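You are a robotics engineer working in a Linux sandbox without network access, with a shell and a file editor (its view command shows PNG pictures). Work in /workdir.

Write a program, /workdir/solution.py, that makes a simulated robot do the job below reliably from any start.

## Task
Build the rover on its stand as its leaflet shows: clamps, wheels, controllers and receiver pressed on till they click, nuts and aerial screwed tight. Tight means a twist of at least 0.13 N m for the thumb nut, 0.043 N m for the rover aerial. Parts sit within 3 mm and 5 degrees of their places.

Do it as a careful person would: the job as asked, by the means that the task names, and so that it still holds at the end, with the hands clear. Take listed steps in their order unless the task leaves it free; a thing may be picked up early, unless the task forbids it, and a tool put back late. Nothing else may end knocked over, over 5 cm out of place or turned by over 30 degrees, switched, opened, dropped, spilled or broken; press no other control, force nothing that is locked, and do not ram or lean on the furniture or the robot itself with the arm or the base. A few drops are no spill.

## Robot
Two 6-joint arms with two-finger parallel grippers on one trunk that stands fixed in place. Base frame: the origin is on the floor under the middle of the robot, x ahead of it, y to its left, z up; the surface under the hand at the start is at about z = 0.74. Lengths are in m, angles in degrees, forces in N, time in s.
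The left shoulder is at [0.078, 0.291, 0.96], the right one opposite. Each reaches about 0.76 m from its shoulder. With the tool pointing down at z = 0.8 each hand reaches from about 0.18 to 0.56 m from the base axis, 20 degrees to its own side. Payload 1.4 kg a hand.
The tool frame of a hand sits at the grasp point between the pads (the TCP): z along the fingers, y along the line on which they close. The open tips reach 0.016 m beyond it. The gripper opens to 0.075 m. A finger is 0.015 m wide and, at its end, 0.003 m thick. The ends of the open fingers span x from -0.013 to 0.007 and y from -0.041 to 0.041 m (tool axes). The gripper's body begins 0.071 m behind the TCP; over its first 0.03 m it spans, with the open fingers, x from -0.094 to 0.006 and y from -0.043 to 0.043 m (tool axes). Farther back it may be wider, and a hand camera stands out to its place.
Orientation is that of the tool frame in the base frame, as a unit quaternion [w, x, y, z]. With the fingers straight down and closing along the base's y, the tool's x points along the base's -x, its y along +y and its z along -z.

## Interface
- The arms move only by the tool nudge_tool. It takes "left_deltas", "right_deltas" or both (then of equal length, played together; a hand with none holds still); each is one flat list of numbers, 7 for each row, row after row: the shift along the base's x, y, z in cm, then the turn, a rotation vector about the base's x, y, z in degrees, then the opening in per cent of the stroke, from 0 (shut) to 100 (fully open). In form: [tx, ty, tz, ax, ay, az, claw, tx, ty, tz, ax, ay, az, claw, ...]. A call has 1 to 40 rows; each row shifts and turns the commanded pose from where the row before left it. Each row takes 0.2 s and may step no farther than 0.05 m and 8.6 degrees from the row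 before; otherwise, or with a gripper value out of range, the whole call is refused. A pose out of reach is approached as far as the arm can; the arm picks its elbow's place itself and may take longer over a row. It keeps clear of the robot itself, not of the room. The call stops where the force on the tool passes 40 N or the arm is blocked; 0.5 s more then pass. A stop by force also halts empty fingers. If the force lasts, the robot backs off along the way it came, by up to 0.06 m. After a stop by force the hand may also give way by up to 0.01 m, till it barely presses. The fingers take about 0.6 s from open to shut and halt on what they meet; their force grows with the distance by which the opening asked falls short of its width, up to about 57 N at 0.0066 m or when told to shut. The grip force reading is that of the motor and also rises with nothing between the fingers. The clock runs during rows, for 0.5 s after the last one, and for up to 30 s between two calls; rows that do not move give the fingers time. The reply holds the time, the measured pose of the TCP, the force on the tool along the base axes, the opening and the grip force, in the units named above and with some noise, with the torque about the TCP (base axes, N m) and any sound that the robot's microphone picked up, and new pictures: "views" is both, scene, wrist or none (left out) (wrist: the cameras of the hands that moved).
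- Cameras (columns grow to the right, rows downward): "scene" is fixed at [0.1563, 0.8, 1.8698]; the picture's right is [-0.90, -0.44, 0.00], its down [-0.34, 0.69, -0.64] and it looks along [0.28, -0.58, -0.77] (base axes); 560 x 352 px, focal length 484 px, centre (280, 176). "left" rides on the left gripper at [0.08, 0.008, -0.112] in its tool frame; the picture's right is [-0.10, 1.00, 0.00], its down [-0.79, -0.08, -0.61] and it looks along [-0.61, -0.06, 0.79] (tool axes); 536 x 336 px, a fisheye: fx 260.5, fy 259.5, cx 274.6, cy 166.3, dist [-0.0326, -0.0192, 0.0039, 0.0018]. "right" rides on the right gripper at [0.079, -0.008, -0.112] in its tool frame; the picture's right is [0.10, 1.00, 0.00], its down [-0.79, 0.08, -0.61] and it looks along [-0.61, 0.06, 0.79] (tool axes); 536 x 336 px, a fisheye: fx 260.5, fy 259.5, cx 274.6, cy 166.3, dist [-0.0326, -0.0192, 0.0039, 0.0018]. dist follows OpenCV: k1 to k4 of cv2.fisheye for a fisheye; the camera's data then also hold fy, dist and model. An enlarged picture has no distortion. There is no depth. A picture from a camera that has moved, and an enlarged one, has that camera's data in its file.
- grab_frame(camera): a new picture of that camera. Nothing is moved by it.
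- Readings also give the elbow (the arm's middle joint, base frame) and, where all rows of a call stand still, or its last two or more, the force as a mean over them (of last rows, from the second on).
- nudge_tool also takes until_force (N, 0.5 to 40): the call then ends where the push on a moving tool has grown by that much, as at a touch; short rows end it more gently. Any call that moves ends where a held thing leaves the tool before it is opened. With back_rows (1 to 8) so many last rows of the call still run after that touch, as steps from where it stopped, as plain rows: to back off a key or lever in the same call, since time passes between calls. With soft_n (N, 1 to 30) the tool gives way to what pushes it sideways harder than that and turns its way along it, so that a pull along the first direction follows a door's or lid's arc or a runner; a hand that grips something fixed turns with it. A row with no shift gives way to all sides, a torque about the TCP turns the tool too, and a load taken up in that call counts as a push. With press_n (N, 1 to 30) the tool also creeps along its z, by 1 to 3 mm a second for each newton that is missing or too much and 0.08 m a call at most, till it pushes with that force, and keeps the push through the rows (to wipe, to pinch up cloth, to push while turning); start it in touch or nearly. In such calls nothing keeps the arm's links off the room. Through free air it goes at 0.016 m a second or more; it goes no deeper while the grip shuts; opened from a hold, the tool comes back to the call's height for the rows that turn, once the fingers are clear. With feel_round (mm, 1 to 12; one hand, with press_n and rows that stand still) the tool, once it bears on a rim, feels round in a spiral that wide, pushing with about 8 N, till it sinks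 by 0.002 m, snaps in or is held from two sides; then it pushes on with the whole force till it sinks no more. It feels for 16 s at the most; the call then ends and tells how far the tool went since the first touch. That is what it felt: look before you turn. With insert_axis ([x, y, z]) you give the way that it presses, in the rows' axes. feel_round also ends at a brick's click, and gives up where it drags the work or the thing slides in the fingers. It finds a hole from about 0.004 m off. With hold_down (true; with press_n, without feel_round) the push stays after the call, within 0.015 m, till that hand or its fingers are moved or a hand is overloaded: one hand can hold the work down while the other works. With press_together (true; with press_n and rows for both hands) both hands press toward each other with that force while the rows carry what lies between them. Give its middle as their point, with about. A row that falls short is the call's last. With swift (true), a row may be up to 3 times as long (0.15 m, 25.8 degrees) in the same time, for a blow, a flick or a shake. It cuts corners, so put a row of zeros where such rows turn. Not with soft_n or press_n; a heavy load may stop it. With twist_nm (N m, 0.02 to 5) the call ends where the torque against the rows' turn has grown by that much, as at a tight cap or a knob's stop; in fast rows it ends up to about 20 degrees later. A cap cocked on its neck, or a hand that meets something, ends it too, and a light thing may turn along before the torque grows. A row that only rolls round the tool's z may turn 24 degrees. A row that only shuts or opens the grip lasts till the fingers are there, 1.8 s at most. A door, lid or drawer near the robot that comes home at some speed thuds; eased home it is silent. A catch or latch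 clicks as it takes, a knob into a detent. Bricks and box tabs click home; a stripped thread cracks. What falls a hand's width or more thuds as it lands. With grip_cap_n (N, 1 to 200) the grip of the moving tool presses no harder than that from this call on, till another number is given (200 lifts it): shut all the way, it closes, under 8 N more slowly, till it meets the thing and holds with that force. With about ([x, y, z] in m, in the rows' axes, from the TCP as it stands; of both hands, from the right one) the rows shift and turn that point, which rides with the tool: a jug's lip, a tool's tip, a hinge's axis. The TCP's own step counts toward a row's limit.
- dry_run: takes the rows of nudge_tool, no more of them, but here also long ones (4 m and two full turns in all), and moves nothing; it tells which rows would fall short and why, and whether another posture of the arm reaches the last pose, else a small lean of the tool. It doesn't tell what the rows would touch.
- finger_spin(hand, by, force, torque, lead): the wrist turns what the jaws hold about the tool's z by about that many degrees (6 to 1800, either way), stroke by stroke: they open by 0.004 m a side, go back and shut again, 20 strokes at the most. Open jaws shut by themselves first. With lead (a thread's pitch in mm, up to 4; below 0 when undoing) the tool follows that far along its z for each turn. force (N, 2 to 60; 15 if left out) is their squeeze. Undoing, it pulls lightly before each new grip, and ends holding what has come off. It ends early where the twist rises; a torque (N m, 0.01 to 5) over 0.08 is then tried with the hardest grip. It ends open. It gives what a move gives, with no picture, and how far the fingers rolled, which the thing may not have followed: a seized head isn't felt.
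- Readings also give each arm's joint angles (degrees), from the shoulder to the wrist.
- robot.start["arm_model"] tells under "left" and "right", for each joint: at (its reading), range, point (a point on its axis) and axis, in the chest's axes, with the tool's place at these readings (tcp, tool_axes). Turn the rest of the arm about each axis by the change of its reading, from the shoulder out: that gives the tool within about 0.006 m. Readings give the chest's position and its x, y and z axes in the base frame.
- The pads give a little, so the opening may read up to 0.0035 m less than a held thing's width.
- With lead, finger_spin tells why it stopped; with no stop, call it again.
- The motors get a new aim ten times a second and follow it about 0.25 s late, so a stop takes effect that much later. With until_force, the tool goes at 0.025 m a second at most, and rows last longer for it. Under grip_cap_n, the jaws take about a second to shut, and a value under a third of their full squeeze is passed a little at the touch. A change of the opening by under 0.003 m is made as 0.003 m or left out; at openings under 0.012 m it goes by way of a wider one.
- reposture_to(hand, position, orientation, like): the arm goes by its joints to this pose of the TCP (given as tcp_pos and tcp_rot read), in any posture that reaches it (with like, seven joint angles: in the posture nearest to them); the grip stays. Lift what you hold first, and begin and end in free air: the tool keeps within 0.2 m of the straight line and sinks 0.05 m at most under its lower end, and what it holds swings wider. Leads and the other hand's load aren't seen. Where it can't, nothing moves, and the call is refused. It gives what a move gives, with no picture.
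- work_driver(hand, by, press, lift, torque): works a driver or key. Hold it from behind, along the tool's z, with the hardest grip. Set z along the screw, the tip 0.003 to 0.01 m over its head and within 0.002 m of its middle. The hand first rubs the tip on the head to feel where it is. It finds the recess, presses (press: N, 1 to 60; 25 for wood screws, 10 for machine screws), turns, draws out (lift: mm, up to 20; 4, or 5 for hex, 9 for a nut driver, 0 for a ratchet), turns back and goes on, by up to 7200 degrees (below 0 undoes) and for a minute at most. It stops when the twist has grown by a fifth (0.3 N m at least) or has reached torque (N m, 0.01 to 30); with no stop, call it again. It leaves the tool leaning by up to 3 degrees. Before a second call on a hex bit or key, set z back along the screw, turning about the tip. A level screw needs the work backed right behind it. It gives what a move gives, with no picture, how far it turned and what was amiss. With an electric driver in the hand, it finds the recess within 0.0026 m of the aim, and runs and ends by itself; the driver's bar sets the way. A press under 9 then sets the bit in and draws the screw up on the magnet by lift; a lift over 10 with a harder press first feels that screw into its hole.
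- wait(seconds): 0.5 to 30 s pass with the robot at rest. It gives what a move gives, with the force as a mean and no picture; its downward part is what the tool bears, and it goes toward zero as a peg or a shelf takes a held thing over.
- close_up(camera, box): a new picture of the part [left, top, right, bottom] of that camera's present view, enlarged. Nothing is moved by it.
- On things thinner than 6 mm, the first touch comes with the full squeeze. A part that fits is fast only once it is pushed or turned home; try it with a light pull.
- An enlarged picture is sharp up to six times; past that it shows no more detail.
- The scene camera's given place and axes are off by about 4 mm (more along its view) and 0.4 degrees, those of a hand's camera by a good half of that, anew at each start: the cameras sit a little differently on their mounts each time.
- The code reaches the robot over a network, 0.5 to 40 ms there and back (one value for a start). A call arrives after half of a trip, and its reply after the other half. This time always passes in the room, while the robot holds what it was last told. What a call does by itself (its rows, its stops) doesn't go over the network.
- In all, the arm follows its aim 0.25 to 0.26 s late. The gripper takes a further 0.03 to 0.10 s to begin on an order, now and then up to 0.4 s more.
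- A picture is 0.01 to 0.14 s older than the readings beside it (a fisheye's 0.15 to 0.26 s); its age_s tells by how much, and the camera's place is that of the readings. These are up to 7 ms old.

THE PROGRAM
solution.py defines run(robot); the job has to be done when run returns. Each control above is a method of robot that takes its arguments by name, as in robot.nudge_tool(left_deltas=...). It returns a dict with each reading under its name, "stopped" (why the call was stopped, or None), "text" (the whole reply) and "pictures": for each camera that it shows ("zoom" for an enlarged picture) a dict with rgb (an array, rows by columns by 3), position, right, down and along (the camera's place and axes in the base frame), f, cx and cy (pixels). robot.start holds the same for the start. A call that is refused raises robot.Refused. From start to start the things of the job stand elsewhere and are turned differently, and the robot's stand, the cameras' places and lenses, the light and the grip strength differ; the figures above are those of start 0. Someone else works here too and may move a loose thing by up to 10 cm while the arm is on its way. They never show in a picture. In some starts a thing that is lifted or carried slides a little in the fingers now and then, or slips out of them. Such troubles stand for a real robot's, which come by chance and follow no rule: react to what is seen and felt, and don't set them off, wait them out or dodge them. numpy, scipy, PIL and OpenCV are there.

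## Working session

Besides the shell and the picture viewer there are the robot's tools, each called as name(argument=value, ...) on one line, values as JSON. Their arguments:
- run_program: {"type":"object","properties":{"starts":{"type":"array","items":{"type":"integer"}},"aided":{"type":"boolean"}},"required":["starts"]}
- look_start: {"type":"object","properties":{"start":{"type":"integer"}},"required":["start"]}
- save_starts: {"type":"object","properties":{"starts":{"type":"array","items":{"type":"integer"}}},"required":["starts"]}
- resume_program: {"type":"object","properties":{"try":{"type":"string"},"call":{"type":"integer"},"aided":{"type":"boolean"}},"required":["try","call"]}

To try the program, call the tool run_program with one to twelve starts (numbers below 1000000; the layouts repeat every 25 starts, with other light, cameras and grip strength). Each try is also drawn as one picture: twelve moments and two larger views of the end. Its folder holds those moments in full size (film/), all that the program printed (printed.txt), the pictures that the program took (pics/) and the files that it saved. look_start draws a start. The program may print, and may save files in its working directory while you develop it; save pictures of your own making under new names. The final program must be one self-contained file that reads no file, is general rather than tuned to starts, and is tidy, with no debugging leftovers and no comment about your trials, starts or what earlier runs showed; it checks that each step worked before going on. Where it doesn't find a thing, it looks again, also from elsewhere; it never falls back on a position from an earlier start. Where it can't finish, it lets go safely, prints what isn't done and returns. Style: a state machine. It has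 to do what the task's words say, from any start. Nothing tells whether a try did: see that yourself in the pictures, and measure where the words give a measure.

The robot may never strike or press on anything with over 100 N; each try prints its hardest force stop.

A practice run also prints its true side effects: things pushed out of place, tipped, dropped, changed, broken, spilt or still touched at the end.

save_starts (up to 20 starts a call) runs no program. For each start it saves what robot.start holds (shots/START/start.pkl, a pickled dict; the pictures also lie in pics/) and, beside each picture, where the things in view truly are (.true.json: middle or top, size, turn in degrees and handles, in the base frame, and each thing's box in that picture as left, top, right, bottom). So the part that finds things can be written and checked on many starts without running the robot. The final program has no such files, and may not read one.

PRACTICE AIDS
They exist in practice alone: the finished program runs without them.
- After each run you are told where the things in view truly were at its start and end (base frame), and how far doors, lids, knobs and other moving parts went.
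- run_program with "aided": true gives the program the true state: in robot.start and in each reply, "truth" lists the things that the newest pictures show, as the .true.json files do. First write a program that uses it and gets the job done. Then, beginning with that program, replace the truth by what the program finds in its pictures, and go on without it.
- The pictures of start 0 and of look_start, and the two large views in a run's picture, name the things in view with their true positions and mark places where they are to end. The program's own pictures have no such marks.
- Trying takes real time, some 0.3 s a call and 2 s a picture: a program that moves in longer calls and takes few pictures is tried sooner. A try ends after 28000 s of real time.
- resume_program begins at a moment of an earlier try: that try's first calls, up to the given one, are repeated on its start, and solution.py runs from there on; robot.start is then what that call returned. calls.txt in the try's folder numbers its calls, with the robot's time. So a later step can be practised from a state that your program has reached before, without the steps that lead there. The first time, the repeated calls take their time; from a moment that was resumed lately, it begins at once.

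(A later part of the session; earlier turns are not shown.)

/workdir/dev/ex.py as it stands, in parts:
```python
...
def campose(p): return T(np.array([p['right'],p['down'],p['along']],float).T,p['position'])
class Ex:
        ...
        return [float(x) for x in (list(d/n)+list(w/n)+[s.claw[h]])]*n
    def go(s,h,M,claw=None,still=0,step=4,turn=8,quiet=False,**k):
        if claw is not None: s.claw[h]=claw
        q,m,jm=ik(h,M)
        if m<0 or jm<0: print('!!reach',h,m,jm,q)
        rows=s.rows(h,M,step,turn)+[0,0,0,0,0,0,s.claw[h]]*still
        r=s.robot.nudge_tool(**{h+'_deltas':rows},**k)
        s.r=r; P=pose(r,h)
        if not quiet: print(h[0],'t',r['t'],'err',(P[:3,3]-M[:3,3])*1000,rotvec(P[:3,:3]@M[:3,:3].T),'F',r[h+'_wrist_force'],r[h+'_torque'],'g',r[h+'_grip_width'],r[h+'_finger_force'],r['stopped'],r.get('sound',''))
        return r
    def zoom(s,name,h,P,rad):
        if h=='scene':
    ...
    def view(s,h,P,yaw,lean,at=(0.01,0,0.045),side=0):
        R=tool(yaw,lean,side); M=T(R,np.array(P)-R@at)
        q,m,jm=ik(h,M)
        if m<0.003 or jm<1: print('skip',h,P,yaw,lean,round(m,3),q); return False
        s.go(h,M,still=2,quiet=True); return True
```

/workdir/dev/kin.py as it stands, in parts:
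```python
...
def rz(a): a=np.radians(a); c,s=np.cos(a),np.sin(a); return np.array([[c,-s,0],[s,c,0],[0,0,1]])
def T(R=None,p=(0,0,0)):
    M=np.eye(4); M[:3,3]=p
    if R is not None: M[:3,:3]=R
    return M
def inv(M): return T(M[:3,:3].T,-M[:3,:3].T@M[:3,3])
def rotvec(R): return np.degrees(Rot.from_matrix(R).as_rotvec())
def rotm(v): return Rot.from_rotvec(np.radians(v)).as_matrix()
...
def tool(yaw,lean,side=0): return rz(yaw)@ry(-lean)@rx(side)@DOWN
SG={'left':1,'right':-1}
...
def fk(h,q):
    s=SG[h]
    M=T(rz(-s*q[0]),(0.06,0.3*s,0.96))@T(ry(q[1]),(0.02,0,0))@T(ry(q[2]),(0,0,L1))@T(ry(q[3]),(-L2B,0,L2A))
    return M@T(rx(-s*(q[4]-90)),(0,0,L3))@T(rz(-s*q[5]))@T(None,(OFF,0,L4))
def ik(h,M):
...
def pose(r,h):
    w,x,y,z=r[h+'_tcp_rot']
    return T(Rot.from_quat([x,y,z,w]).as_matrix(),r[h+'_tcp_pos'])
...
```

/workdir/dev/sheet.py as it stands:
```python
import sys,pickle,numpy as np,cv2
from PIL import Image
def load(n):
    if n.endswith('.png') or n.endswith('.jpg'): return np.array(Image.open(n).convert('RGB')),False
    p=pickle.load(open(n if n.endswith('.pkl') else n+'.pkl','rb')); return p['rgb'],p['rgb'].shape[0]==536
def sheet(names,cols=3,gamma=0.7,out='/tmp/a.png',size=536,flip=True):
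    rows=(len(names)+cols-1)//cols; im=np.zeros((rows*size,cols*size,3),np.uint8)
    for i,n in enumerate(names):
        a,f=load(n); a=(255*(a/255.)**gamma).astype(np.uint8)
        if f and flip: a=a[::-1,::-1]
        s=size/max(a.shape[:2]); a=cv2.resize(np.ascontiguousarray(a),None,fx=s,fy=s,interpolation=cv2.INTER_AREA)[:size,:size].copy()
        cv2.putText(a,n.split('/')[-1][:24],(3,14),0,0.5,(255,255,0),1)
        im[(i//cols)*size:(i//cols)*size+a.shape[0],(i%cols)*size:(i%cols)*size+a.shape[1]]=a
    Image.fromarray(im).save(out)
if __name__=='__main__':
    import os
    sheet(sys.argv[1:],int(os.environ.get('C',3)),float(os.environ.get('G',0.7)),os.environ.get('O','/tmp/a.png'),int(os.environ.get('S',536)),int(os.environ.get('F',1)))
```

View /tmp/a.png

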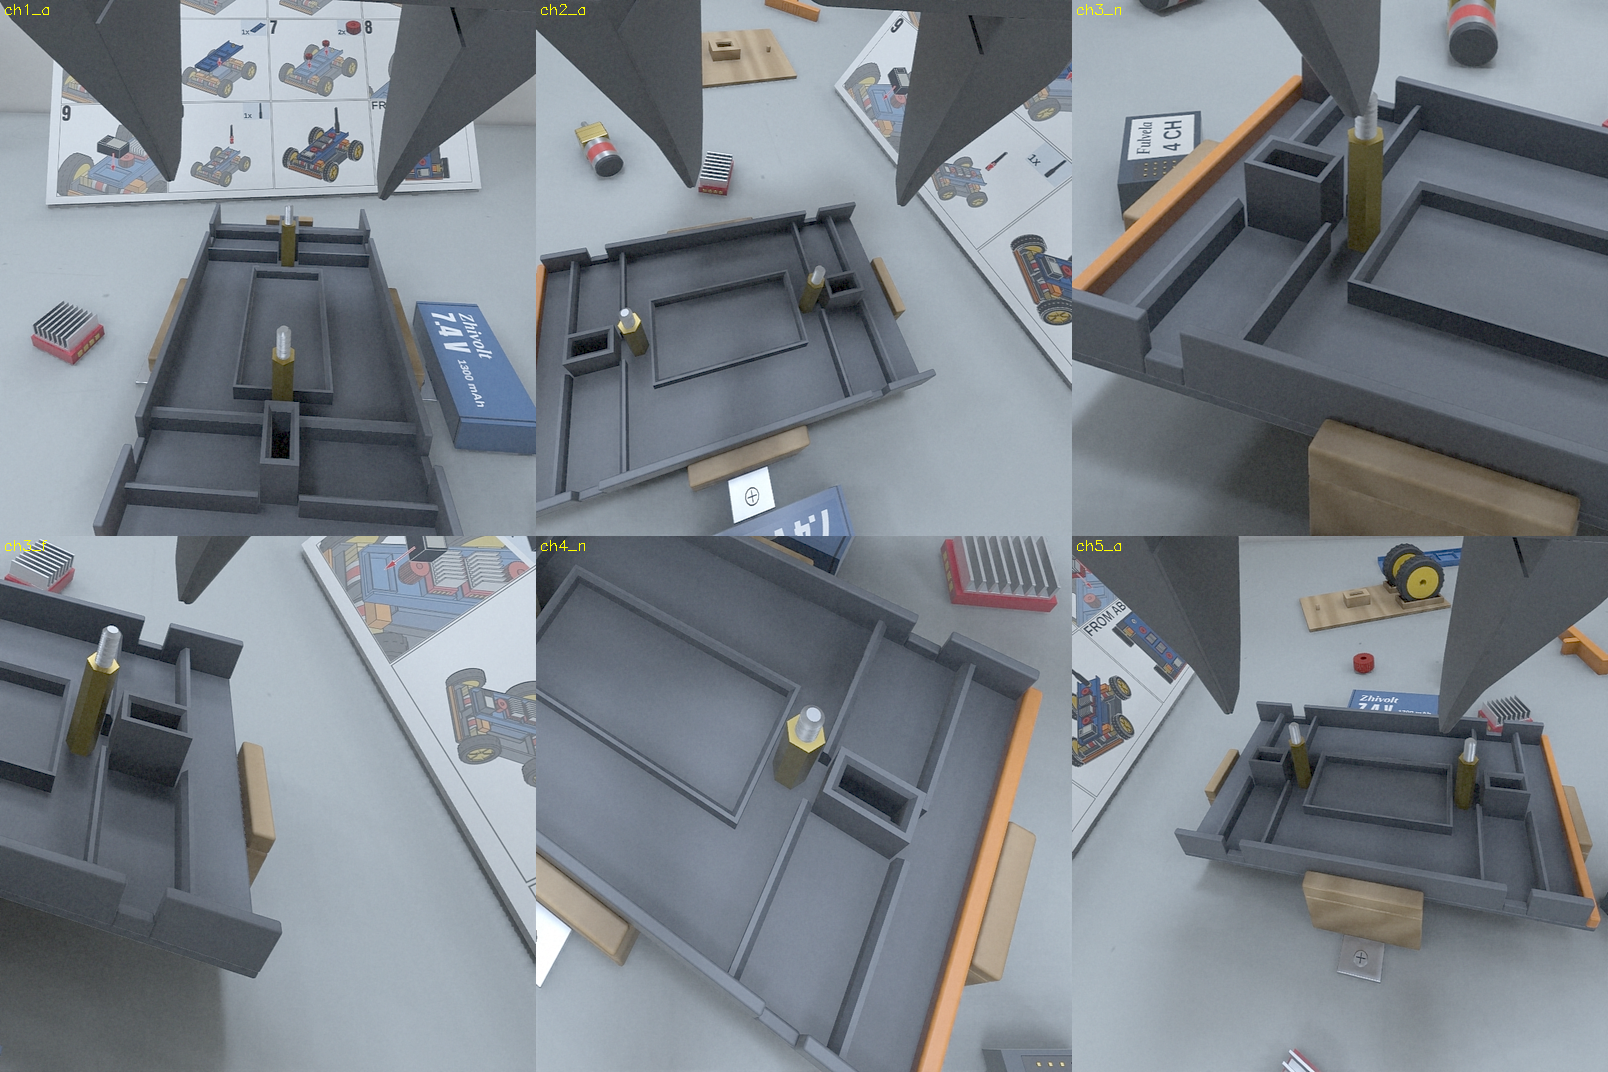

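View /tmp/b.png

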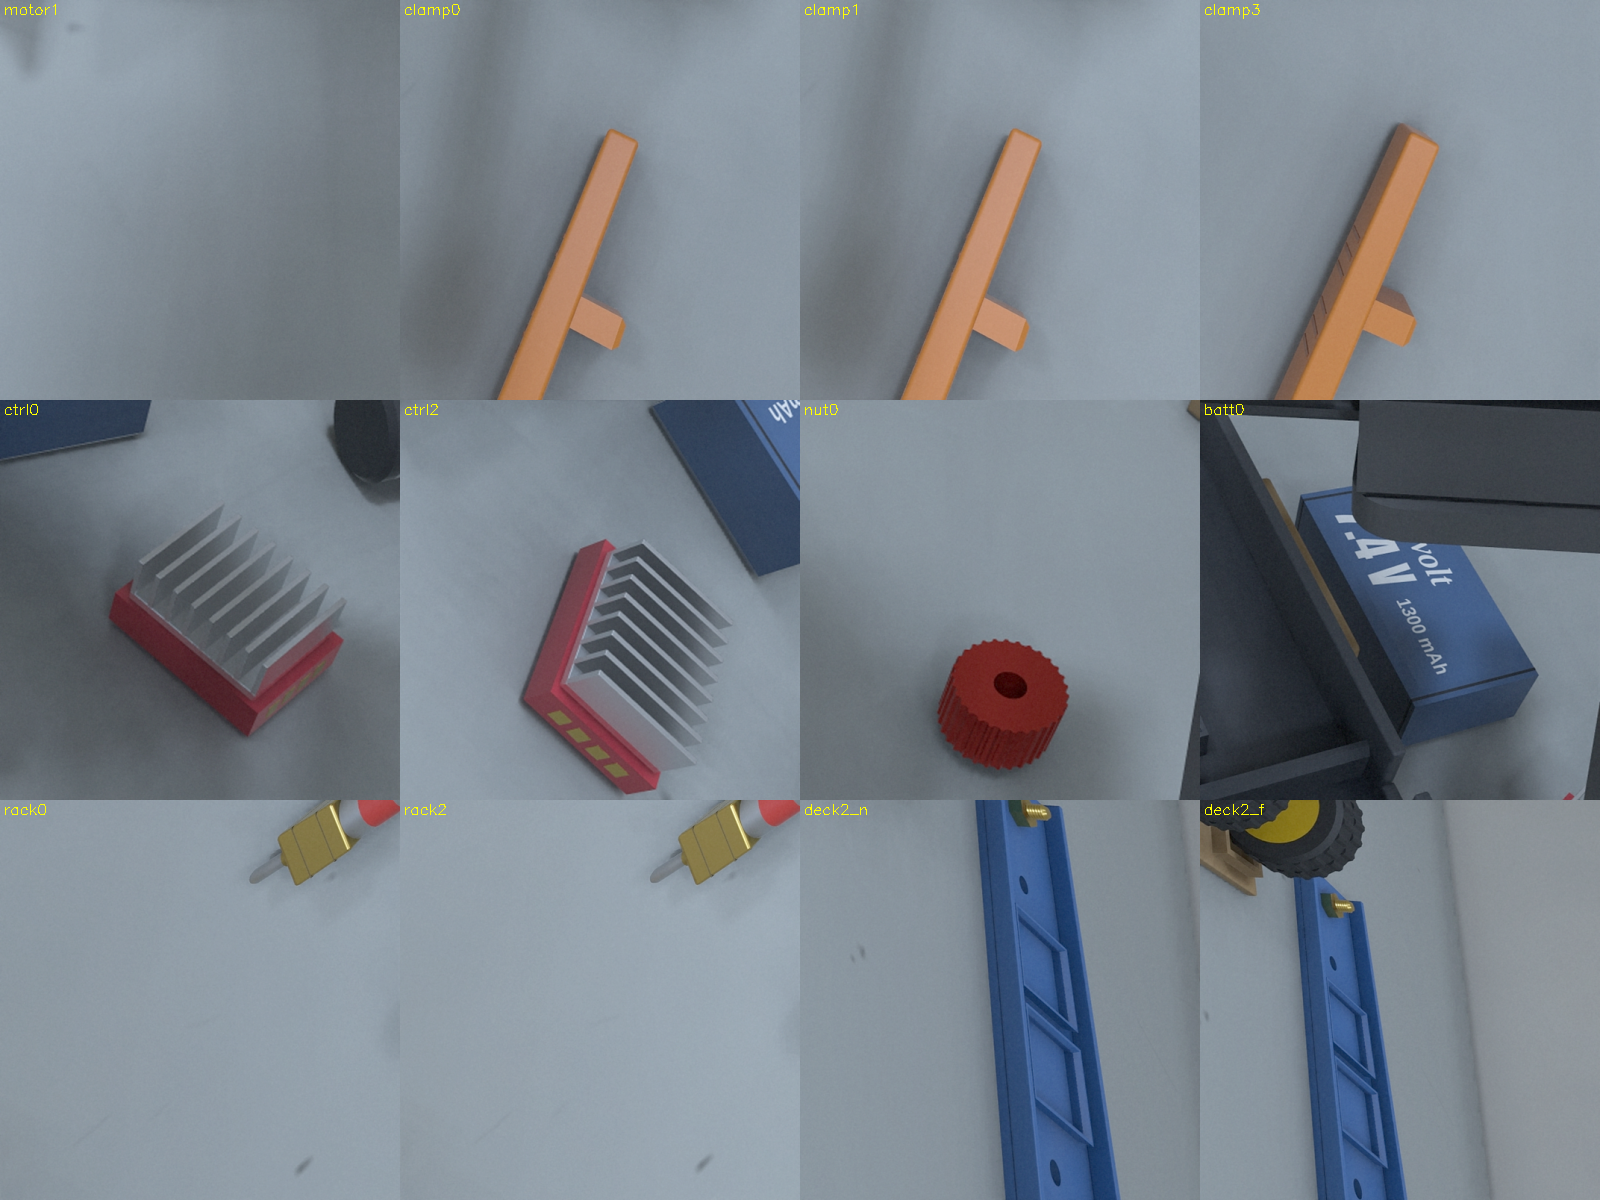

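```bash
cd /workdir/runs/005*; python3 -c "
import sys; sys.path.insert(0,'/workdir/dev')
from ex import *
for n in 'ch1_a ch2_a ch3_a ch4_a ch5_a motor0 motor1 motor2 motor3 clamp0 clamp1 clamp2 clamp3 ctrl0 ctrl2 ctrl3 nut0 nut2 nut3 batt0 rack0 rack2 deck2'.split():
    p=pickle.load(open(n+'.pkl','rb')); print(n,p['tool'][:3,3]*1000,p['q'],p['box'],p['f'],p['cx'],p['cy'], np.round(rotvec((inv(p['tool'])@campose(p))[:3,:3])))
"; sed -n 25,50p calls.txt | tr '\n' ';'
```

```text
ch1_a [ 477.7 -176.9  865.4] [17.8 27.5 97.6 31.1 97.8 16.3] [147, 0, 407, 219] 392.6 261.4 395.9 [-31. -28.  81.]
ch2_a [ 513.9 -176.1  870. ] [ 19.3  60.6  38.6  81.8  89.8 -50.5] [140, 0, 402, 226] 388.7 277.5 389.2 [-31. -28.  81.]
ch3_a [ 519.6 -215.8  864.1] [  6.7  49.3  60.1  72.4  65.3 -93.3] [141, 0, 399, 222] 396.3 280.2 394.8 [-31. -28.  81.]
ch4_a [ 515.6 -175.8  876. ] [10.1 53.9 49.7 76.5 89.7 70.3] [145, 0, 402, 218] 398.6 270.9 397.8 [-31. -28.  81.]
ch5_a [ 510.9 -144.4  870.9] [ 20.8  53.2  51.   79.5 109.5 101.6] [144, 0, 401, 216] 398.5 273.5 399.8 [-31. -28.  81.]
motor0 [ 288.1 -310.4  816. ] [-13.2   6.9 138.   36.   90.   72.2] [231, 42, 334, 144] 1189.3 226.5 638.1 [-31. -28.  81.]
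motor1 [ 330.7 -300.2  809.3] [-0.3 44.  93.9 67.2 89.7  0.4] [224, 39, 325, 141] 1188.0 268.5 651.9 [-31. -28.  81.]
motor2 [ 288.5 -300.2  820. ] [  0.   -1.6 144.9  21.2  90.1   0.3] [224, 33, 327, 136] 1154.0 263.3 671.2 [-31. -28.  81.]
motor3 [ 293.2 -290.4  819.2] [ 12.5   6.4 137.5  35.8  89.7 -71.9] [225, 39, 326, 141] 1186.6 263.1 651.7 [-31. -28.  81.]
clamp0 [ 305.1 -313.6  818.9] [   6.1    2.3  142.2   35.3   90.1 -117.6] [225, 0, 361, 55] 825.6 190.5 792.2 [-31. -28.  81.]
clamp1 [ 305.1 -312.7  819.3] [   6.2    2.2  142.2   35.4   90.1 -117.5] [226, 0, 361, 54] 831.8 187.9 798.1 [-31. -28.  81.]
clamp2 [ 289.  -303.1  826.5] [  17.6  -14.9  162.3   15.1  100.8 -108.4] [250, 0, 366, 56] 959.0 108.2 877.7 [-31. -28.  81.]
clamp3 [ 286.8 -303.6  825.7] [  17.6  -14.9  162.3   15.7  100.8 -108.4] [247, 0, 362, 55] 973.8 123.4 887.3 [-31. -28.  81.]
ctrl0 [ 351.4 -217.   825.4] [11.4 40.7 91.2 67.3 90.9 36.9] [220, 183, 278, 241] 1999.5 474.3 -98.3 [-31. -28.  81.]
ctrl2 [ 341.1 -206.5  823.1] [ 35.1  21.9 121.8  33.  115.  -22.1] [172, 42, 231, 101] 1771.5 831.1 997.5 [-31. -28.  81.]
ctrl3 [ 350.7 -196.1  824.6] [  32.4    4.8  145.4   12.5   99.7 -113.3] [309, 0, 377, 37] 1484.9 -218.5 1294.9 [-31. -28.  81.]
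nut0 [ 457.3 -274.5  823.7] [ 3.5 65.5 44.7 87.6 95.5 22.6] [210, 191, 260, 241] 1999.5 586.2 -131.8 [-31. -28.  81.]
nut2 [ 441.5 -265.8  815.9] [ 20.3  32.3 109.3  27.5 115.5 -46.1] [164, 41, 216, 92] 1953.1 993.6 1124.7 [-31. -28.  81.]
nut3 [ 454.  -255.   820.4] [  15.1   19.7  128.7   10.5   97.1 -117.8] [281, 0, 341, 10] 1880.4 -54.1 1668.7 [-31. -28.  81.]
batt0 [ 414.9 -196.4  821. ] [12.3 59.4 58.8 84.2 91.2 41.2] [207, 188, 303, 285] 1252.8 375.2 -105.2 [-31. -28.  81.]
rack0 [ 415.2 -182.9  823.7] [  27.5   15.2  134.1    9.5   97.3 -117.6] [439, 0, 536, 5] 439.0 -405.7 941.3 [-31. -28.  81.]
rack2 [ 414.8 -183.   823.1] [  27.5   15.3  134.2    9.4   97.3 -117.6] [438, 0, 536, 5] 437.9 -403.2 938.9 [-31. -28.  81.]
deck2 [ 357.9 -321.8  811.8] [ 16.9  27.3 122.   30.4 123.5 -24.7] [58, 0, 179, 63] 446.0 720.2 645.4 [-31. -28.  81.]
25 15.5 s close_up;26 17.2 s nudge_tool;27 17.2 s close_up;28 17.3 s close_up;29 17.3 s close_up;30 19.6 s nudge_tool;31 19.6 s close_up;32 22.8 s nudge_tool;33 22.8 s close_up;34 24.7 s nudge_tool;35 24.7 s close_up;36 27.9 s nudge_tool;37 27.9 s close_up;38 29.6 s nudge_tool;39 29.6 s close_up;40 30.4 s nudge_tool;41 30.4 s close_up;42 31.5 s nudge_tool;43 31.5 s close_up;44 32.2 s nudge_tool;45 32.2 s close_up;46 37.0 s nudge_tool;47 37.0 s close_up;48 40.1 s nudge_tool;49 40.1 s close_up;50 43.3 s nudge_tool;
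```

View /workdir/runs/005_start7/film.png

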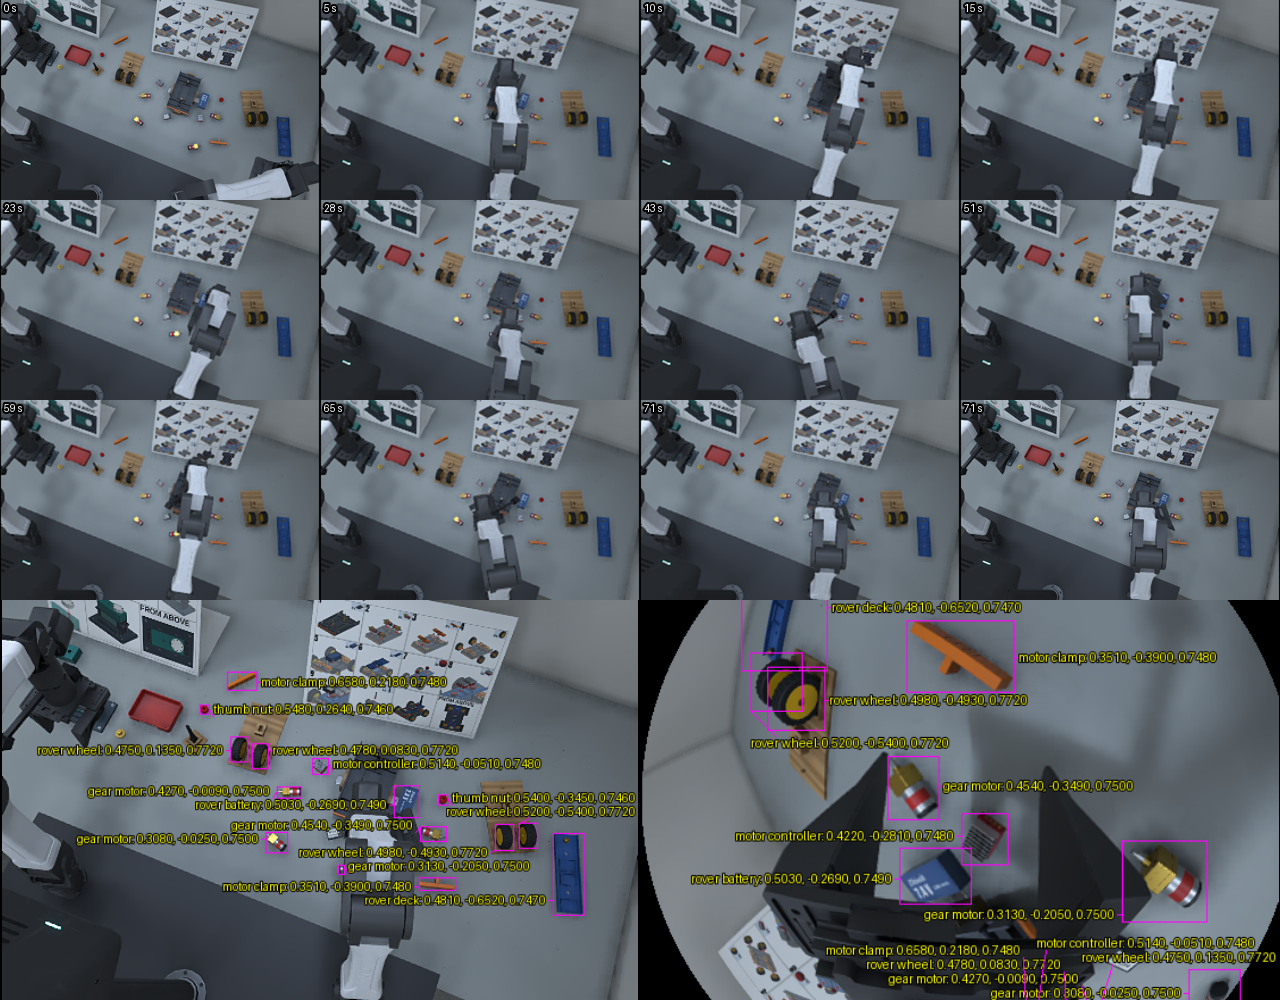

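```bash
cd /workdir/dev && python3 - <<'EOF'
s=open('ex.py').read()
s=s.replace('''    def go(s,h,M,''','''    def jrows(s,h,M,zmin=0):
        q0=ik(h,s.cmd[h])[0]; q1=ik(h,M)[0]; C=s.cmd[h]
        z0,z1=C[2,3],M[2,3]
        for n in range(1,41):
            path=[fk(h,q0+(q1-q0)*t) for t in np.linspace(0,1,n+1)]; path[0]=C; path[-1]=M
            for i in range(1,n): path[i][2,3]=max(path[i][2,3],z0+(z1-z0)*i/n)
            rows=[list((b[:3,3]-a[:3,3])*100)+list(rotvec(b[:3,:3]@a[:3,:3].T))+[s.claw[h]] for a,b in zip(path,path[1:])]
            A=np.array(rows)
            if np.linalg.norm(A[:,:3],axis=1).max()<4.5 and np.linalg.norm(A[:,3:6],axis=1).max()<8.4: break
        s.cmd[h]=M
        return [float(x) for x in A.ravel()]
    def go(s,h,M,''')
s=s.replace("rows=s.rows(h,M,step,turn)+","rows=(s.jrows(h,M) if joint else s.rows(h,M,step,turn))+").replace("quiet=False,**k","quiet=False,joint=False,**k")
s=s.replace("s.r=r; P=pose(r,h)\n","s.r=r; P=pose(r,h)\n        if r['stopped']: s.cmd[h]=P; quiet=False\n        if np.linalg.norm(P[:3,3]-M[:3,3])>0.01: quiet=False\n")
s=s.replace("s.go(h,M,still=2,quiet=True)","s.go(h,M,still=2,quiet=True,joint=True)")
open('ex.py','w').write(s)
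EOF
cat > /workdir/solution.py <<'EOF'
import sys; sys.path.insert(0,'/workdir/dev')
from ex import *
def run(robot):
    e=Ex(robot)
    def shots(h,items):
      for nm,P,rad,d in items:
        az=np.degrees(np.arctan2(P[1]-0.3*SG[h],P[0]-0.06))
        for i,(yaw,lean) in enumerate([(-90,0),(0,20),(90,0)] if np.hypot(P[1]-0.3*SG[h],P[0]-0.06)<0.5 else [(-50,25),(0,20),(50,25)]):
            if e.view(h,P,az+yaw,lean,(0.01,0,d)):
                e.zoom('%s%d'%(nm,i),h,P,rad)
                if nm=='deck':
                    e.zoom('%s%d_n'%(nm,i),h,np.array(P)-(0.045,0.012,0),0.055); e.zoom('%s%d_f'%(nm,i),h,np.array(P)+(0.045,0.012,0),0.055)
    shots('right',[('deck',(0.481,-0.652,0.747),0.10,0.095),('rack',(0.53,-0.505,0.76),0.08,0.095),('motor',(0.454,-0.349,0.75),0.038,0.07),('clamp',(0.351,-0.39,0.748),0.048,0.07),('ctrl',(0.422,-0.281,0.748),0.028,0.07),('rx',(0.385,-0.135,0.748),0.04,0.085)])
    e.go('right',T(tool(0,0),(0.3,-0.3,0.9)),joint=True)
    shots('left',[('aer',(0.46,0.255,0.775),0.055,0.10),('wheel',(0.477,0.11,0.77),0.055,0.09),('rackl',(0.55,0.115,0.75),0.05,0.10)])
    e.go('left',T(tool(0,0),(0.3,0.2,0.95)),joint=True)
    # gripper seen by the other hand
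    e.go('right',T(tool(0,0),(0.33,-0.08,0.87)),joint=True,claw=50,still=3)
    e.go('left',T(tool(-90,50),(0.33,0.07,0.94)),joint=True,still=2)
    G=pose(e.r,'right')
    e.zoom('grip_side','left',G[:3,3]+(0.01,0,0.05),0.12); e.zoom('grip_side2','left',G[:3,3]+(0.005,0,0.015),0.045)
    pickle.dump(G,open('G1.pkl','wb'))
    e.go('right',T(tool(90,0),(0.33,-0.08,0.87)),joint=True,claw=30,still=3)
    G=pose(e.r,'right')
    e.zoom('grip_back','left',G[:3,3]+(0.0,0,0.05),0.12); e.zoom('grip_back2','left',G[:3,3]+(0.0,0,0.015),0.045)
    pickle.dump(G,open('G2.pkl','wb'))
    e.go('right',T(tool(0,0),(0.33,-0.2,0.9)),joint=True,claw=0,still=4)
    for c in (0,30,60,100):
        e.go('right',e.cmd['right'],claw=c,still=4); e.zoom('fing%d'%c,'right',pose(e.r,'right')[:3,3],0.05)
    print(e.r['t'])
EOF
```

```text
(no output)
```

run_program(starts=[7])

```text
start 7: the program ran to its end; ended at 116 s after 78 calls; force stops 0; side effects: none; picture: runs/006_start7/film.png
truly, at the start (base frame, m): gear motor middle [0.308, -0.025, 0.75], turned 72.0 degrees; gear motor middle [0.292, -0.3, 0.75], turned 124.0 degrees; gear motor middle [0.427, -0.009, 0.75], turned 112.0 degrees; gear motor middle [0.454, -0.349, 0.75], turned 92.0 degrees; rover battery middle [0.503, -0.269, 0.749], turned 90.0 degrees; rover deck middle [0.481, -0.652, 0.747], turned -74.0 degrees; rover wheel middle [0.478, 0.083, 0.772], turned 117.0 degrees; rover wheel middle [0.498, -0.493, 0.772], turned 130.0 degrees; rover wheel middle [0.475, 0.135, 0.772], turned 117.0 degrees; rover wheel middle [0.52, -0.54, 0.772], turned 130.0 degrees; motor clamp middle [0.658, 0.218, 0.748], turned -39.0 degrees; thumb nut middle [0.548, 0.264, 0.746], turned 97.0 degrees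; motor clamp middle [0.351, -0.39, 0.748], turned -75.0 degrees; thumb nut middle [0.54, -0.345, 0.746], turned -42.0 degrees; motor controller middle [0.422, -0.281, 0.748], turned -155.0 degrees; motor controller middle [0.514, -0.051, 0.748], turned 70.0 degrees
truly, at the end (base frame, m): gear motor middle [0.308, -0.025, 0.75], turned 72.0 degrees; gear motor middle [0.292, -0.3, 0.75], turned 124.0 degrees; gear motor middle [0.427, -0.009, 0.75], turned 112.0 degrees; gear motor middle [0.454, -0.349, 0.75], turned 92.0 degrees; rover battery middle [0.503, -0.269, 0.749], turned 90.0 degrees; rover deck middle [0.481, -0.652, 0.747], turned -74.0 degrees; rover wheel middle [0.478, 0.083, 0.772], turned 117.0 degrees; rover wheel middle [0.498, -0.493, 0.772], turned 130.0 degrees; rover wheel middle [0.475, 0.135, 0.772], turned 117.0 degrees; rover wheel middle [0.52, -0.54, 0.772], turned 130.0 degrees; motor clamp middle [0.658, 0.218, 0.748], turned -39.0 degrees; thumb nut middle [0.548, 0.264, 0.746], turned 97.0 degrees; motor clamp middle [0.351, -0.39, 0.748], turned -75.0 degrees; thumb nut middle [0.54, -0.345, 0.746], turned -42.0 degrees; motor controller middle [0.422, -0.281, 0.748], turned -155.0 degrees; motor controller middle [0.514, -0.051, 0.748], turned 70.0 degrees
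r t 64.0 err [1.5 0.7 0.1] [ 0.   -0.23  0.11] F [1.6, 1.2, -0.8] [0.0, -0.02, 0.04] g 0.075 0.1 None 
l t 96.7 err [ 0.4 -0.9 -0.9] [0.46 0.   0.11] F [4.1, -1.9, 0.9] [0.01, -0.02, 0.04] g 0.075 0.0 None 
r t 99.0 err [-3.1 -0.7  1.7] [ 0.46  0.46 -0.23] F [-1.1, -1.8, -0.3] [0.03, 0.06, 0.01] g 0.0381 0.1 None 
l t 102.5 err [ 0.5  0.5 -0.7] [0.06 0.21 0.26] F [0.9, 0.0, 0.4] [0.03, 0.06, 0.05] g 0.075 0.0 None 
r t 105.3 err [-0.7 -1.8 -0.3] [-0.08  0.24 -3.81] F [0.7, -0.1, 0.1] [-0.02, 0.04, 0.0] g 0.023 0.2 None 
r t 108.9 err [ 0.1 -0.5 -0.3] [-0.11  0.23 -3.09] F [1.2, 1.0, -0.9] [-0.04, 0.02, 0.03] g 0.0 43.6 None 
r t 110.4 err [ 0.1 -0.5 -0.3] [-0.11  0.23 -3.09] F [0.9, 1.3, 0.2] [0.01, 0.01, -0.02] g 0.0 43.5 None 
r t 112.1 err [ 0.  -0.3 -0.3] [-0.11  0.23 -3.09] F [0.6, 0.4, -0.1] [0.02, -0.03, -0.02] g 0.0219 0.1 None 
r t 113.9 err [-0.1 -0.2 -0.3] [-0.11  0.23 -3.09] F [1.2, 0.6, 0.0] [0.03, 0.02, -0.02] g 0.0451 0.1 None 
r t 115.6 err [ 0.1 -0.6 -0.3] [-0.11  0.23 -3.32] F [1.4, 2.0, -0.3] [-0.01, -0.01, -0.02] g 0.075 0.1 None 
115.6
```

```bash
cd /workdir/runs/006*;  ls *.pkl | tr '\n' ' '; C=4 S=400 python3 /workdir/dev/sheet.py motor0 motor1 motor2 clamp1 rx0 rx2 aer0 aer1 wheel0 wheel2 rackl1 deck1; G=0.55 O=/tmp/b.png python3 /workdir/dev/sheet.py grip_side grip_side2 grip_back grip_back2 fing0 fing30
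```

```text
G1.pkl G2.pkl aer0.pkl aer1.pkl aer2.pkl clamp0.pkl clamp1.pkl clamp2.pkl ctrl0.pkl ctrl1.pkl ctrl2.pkl deck0.pkl deck0_f.pkl deck0_n.pkl deck1.pkl deck1_f.pkl deck1_n.pkl deck2.pkl deck2_f.pkl deck2_n.pkl fing0.pkl fing100.pkl fing30.pkl fing60.pkl grip_back.pkl grip_back2.pkl grip_side.pkl grip_side2.pkl motor0.pkl motor1.pkl motor2.pkl rack0.pkl rack1.pkl rack2.pkl rackl0.pkl rackl1.pkl rackl2.pkl rx0.pkl rx1.pkl rx2.pkl wheel0.pkl wheel1.pkl wheel2.pkl 
```

View /tmp/a.png

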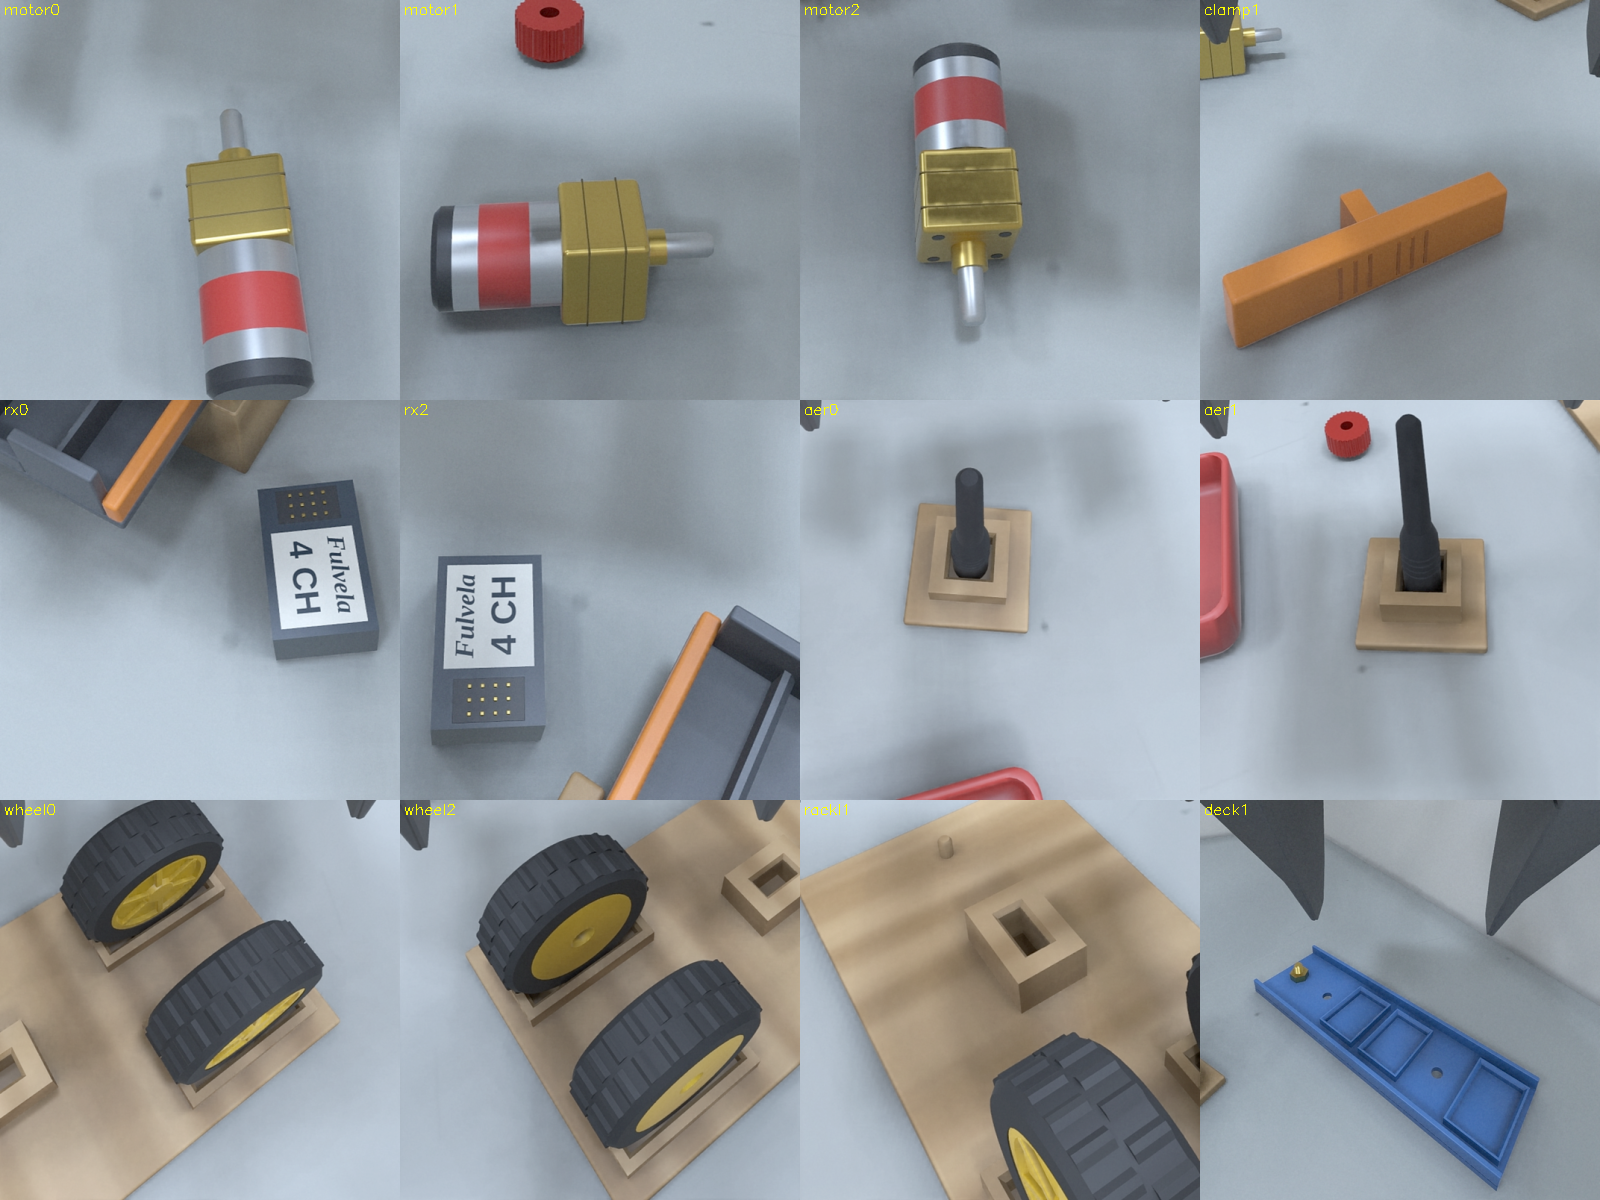

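View /tmp/b.png

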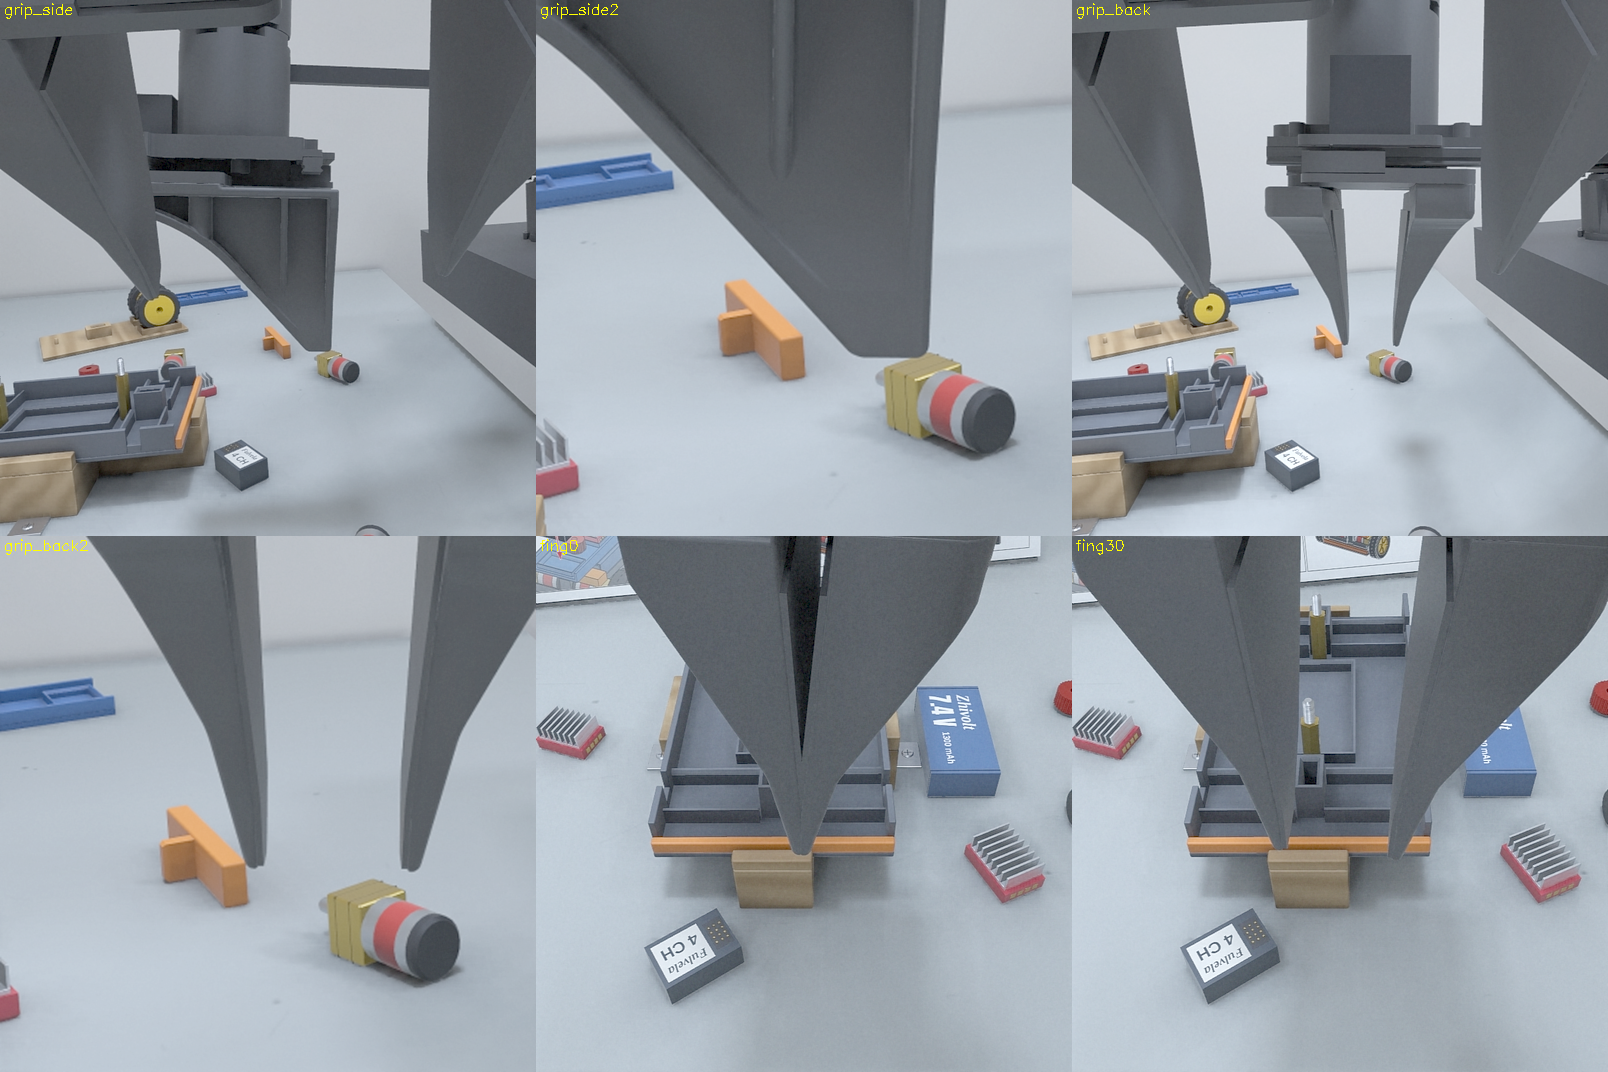

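```bash
cd /workdir/runs/005*; cat > /tmp/ba.py <<'EOF'
import sys; sys.path.insert(0,'/workdir/dev')
from ex import *
from scipy.optimize import least_squares
off={'ch1_a':(0,0),'ch2_a':(536,0),'ch3_n':(1072,0),'ch3_f':(0,536),'ch4_n':(536,536),'ch5_a':(1072,536)}
obs={'ch4_n':[('T--',799,686),('T-+',736,821),('T+-',577,567),('P-',814,715),('S-i-',841,747),('S-o-',925,797),('S-o+',902,837),('S-i+',816,787),('W--',1039,672)],
'ch2_a':[('T-+',651,300),('T++',787,272),('T+-',807,342),('T--',654,386),('P-',624,312),('P+',821,269),('W++',855,204),('W+-',935,376)],
'ch5_a':[('T+-',1319,756),('T--',1450,765),('T-+',1452,825),('T++',1304,810),('P+',1295,726),('P-',1471,741),('W+-',1258,702),('W++',1175,836),('W--',1543,723),('W-+',1592,905)],
'ch1_a':[('T++',251,268),('T+-',324,272),('T--',333,392),('T-+',233,386),('P-',284,328),('P+',289,208),('W++',215,203),('W+-',364,210),('S-i+',265,402),('S-i-',299,404),('S-o+',261,460),('S-o-',299,463)]}
names=list(obs); V={n:pickle.load(open(n+'.pkl','rb')) for n in names}
def pt(k,d):
    s=lambda c:1 if c=='+' else -1
    if k[0]=='T': return (s(k[1])*d[0],s(k[2])*d[1],6)
    if k[0]=='P': return (s(k[1])*d[2],0,d[3])
    if k[0]=='S': return (s(k[1])*(d[4] if k[2]=='i' else d[5]),s(k[3])*d[6],d[7])
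    if k[0]=='W': return (s(k[1])*d[8],s(k[2])*d[9],d[10])
def res(x):
    d=x[:11]; C=T(rz(x[14]),x[11:14]/1000); r=[]
    for i,n in enumerate(names):
        e=x[15+6*i:21+6*i]; p=V[n]; cam=p['tool']@T(rotm(e[:3]),e[3:]/1000)@inv(p['tool'])@campose(p)
        r+=list(e[:3]/4)+list(e[3:]/4)
        for k,u,v in obs[n]:
            X=inv(cam)@C@np.r_[np.array(pt(k,d))/1000,1]
            r+=[p['f']*X[0]/X[2]+p['cx']-(535-(u-off[n][0])),p['f']*X[1]/X[2]+p['cy']-(535-(v-off[n][1]))]
    r+=[(d[0]-38)*3]
    return r
x0=np.r_[38,20,46,45,55,75,6,20,90,50,12,515,-175,775,0,np.zeros(24)]
s=least_squares(res,x0); print(s.x[:11],s.x[11:15],np.sqrt(np.mean(s.fun**2))); print(s.x[15:].reshape(-1,6))
EOF
python3 /tmp/ba.py
```

```text
[37.9  20.38 44.12 45.02 52.45 72.67  5.82 19.16 90.02 52.35 16.79] [ 499.95 -182.56  762.48    1.3 ] 1.581281523123435
[[-5.87 -1.95  0.45 -2.18 -3.41  5.98]
 [ 7.3  -8.2  -0.17 -6.03 -8.04 -9.44]
 [-5.47  1.69  3.35  3.68 -2.91  5.32]
 [-2.11 -6.96  1.19  3.06 -0.5  -4.7 ]]
```

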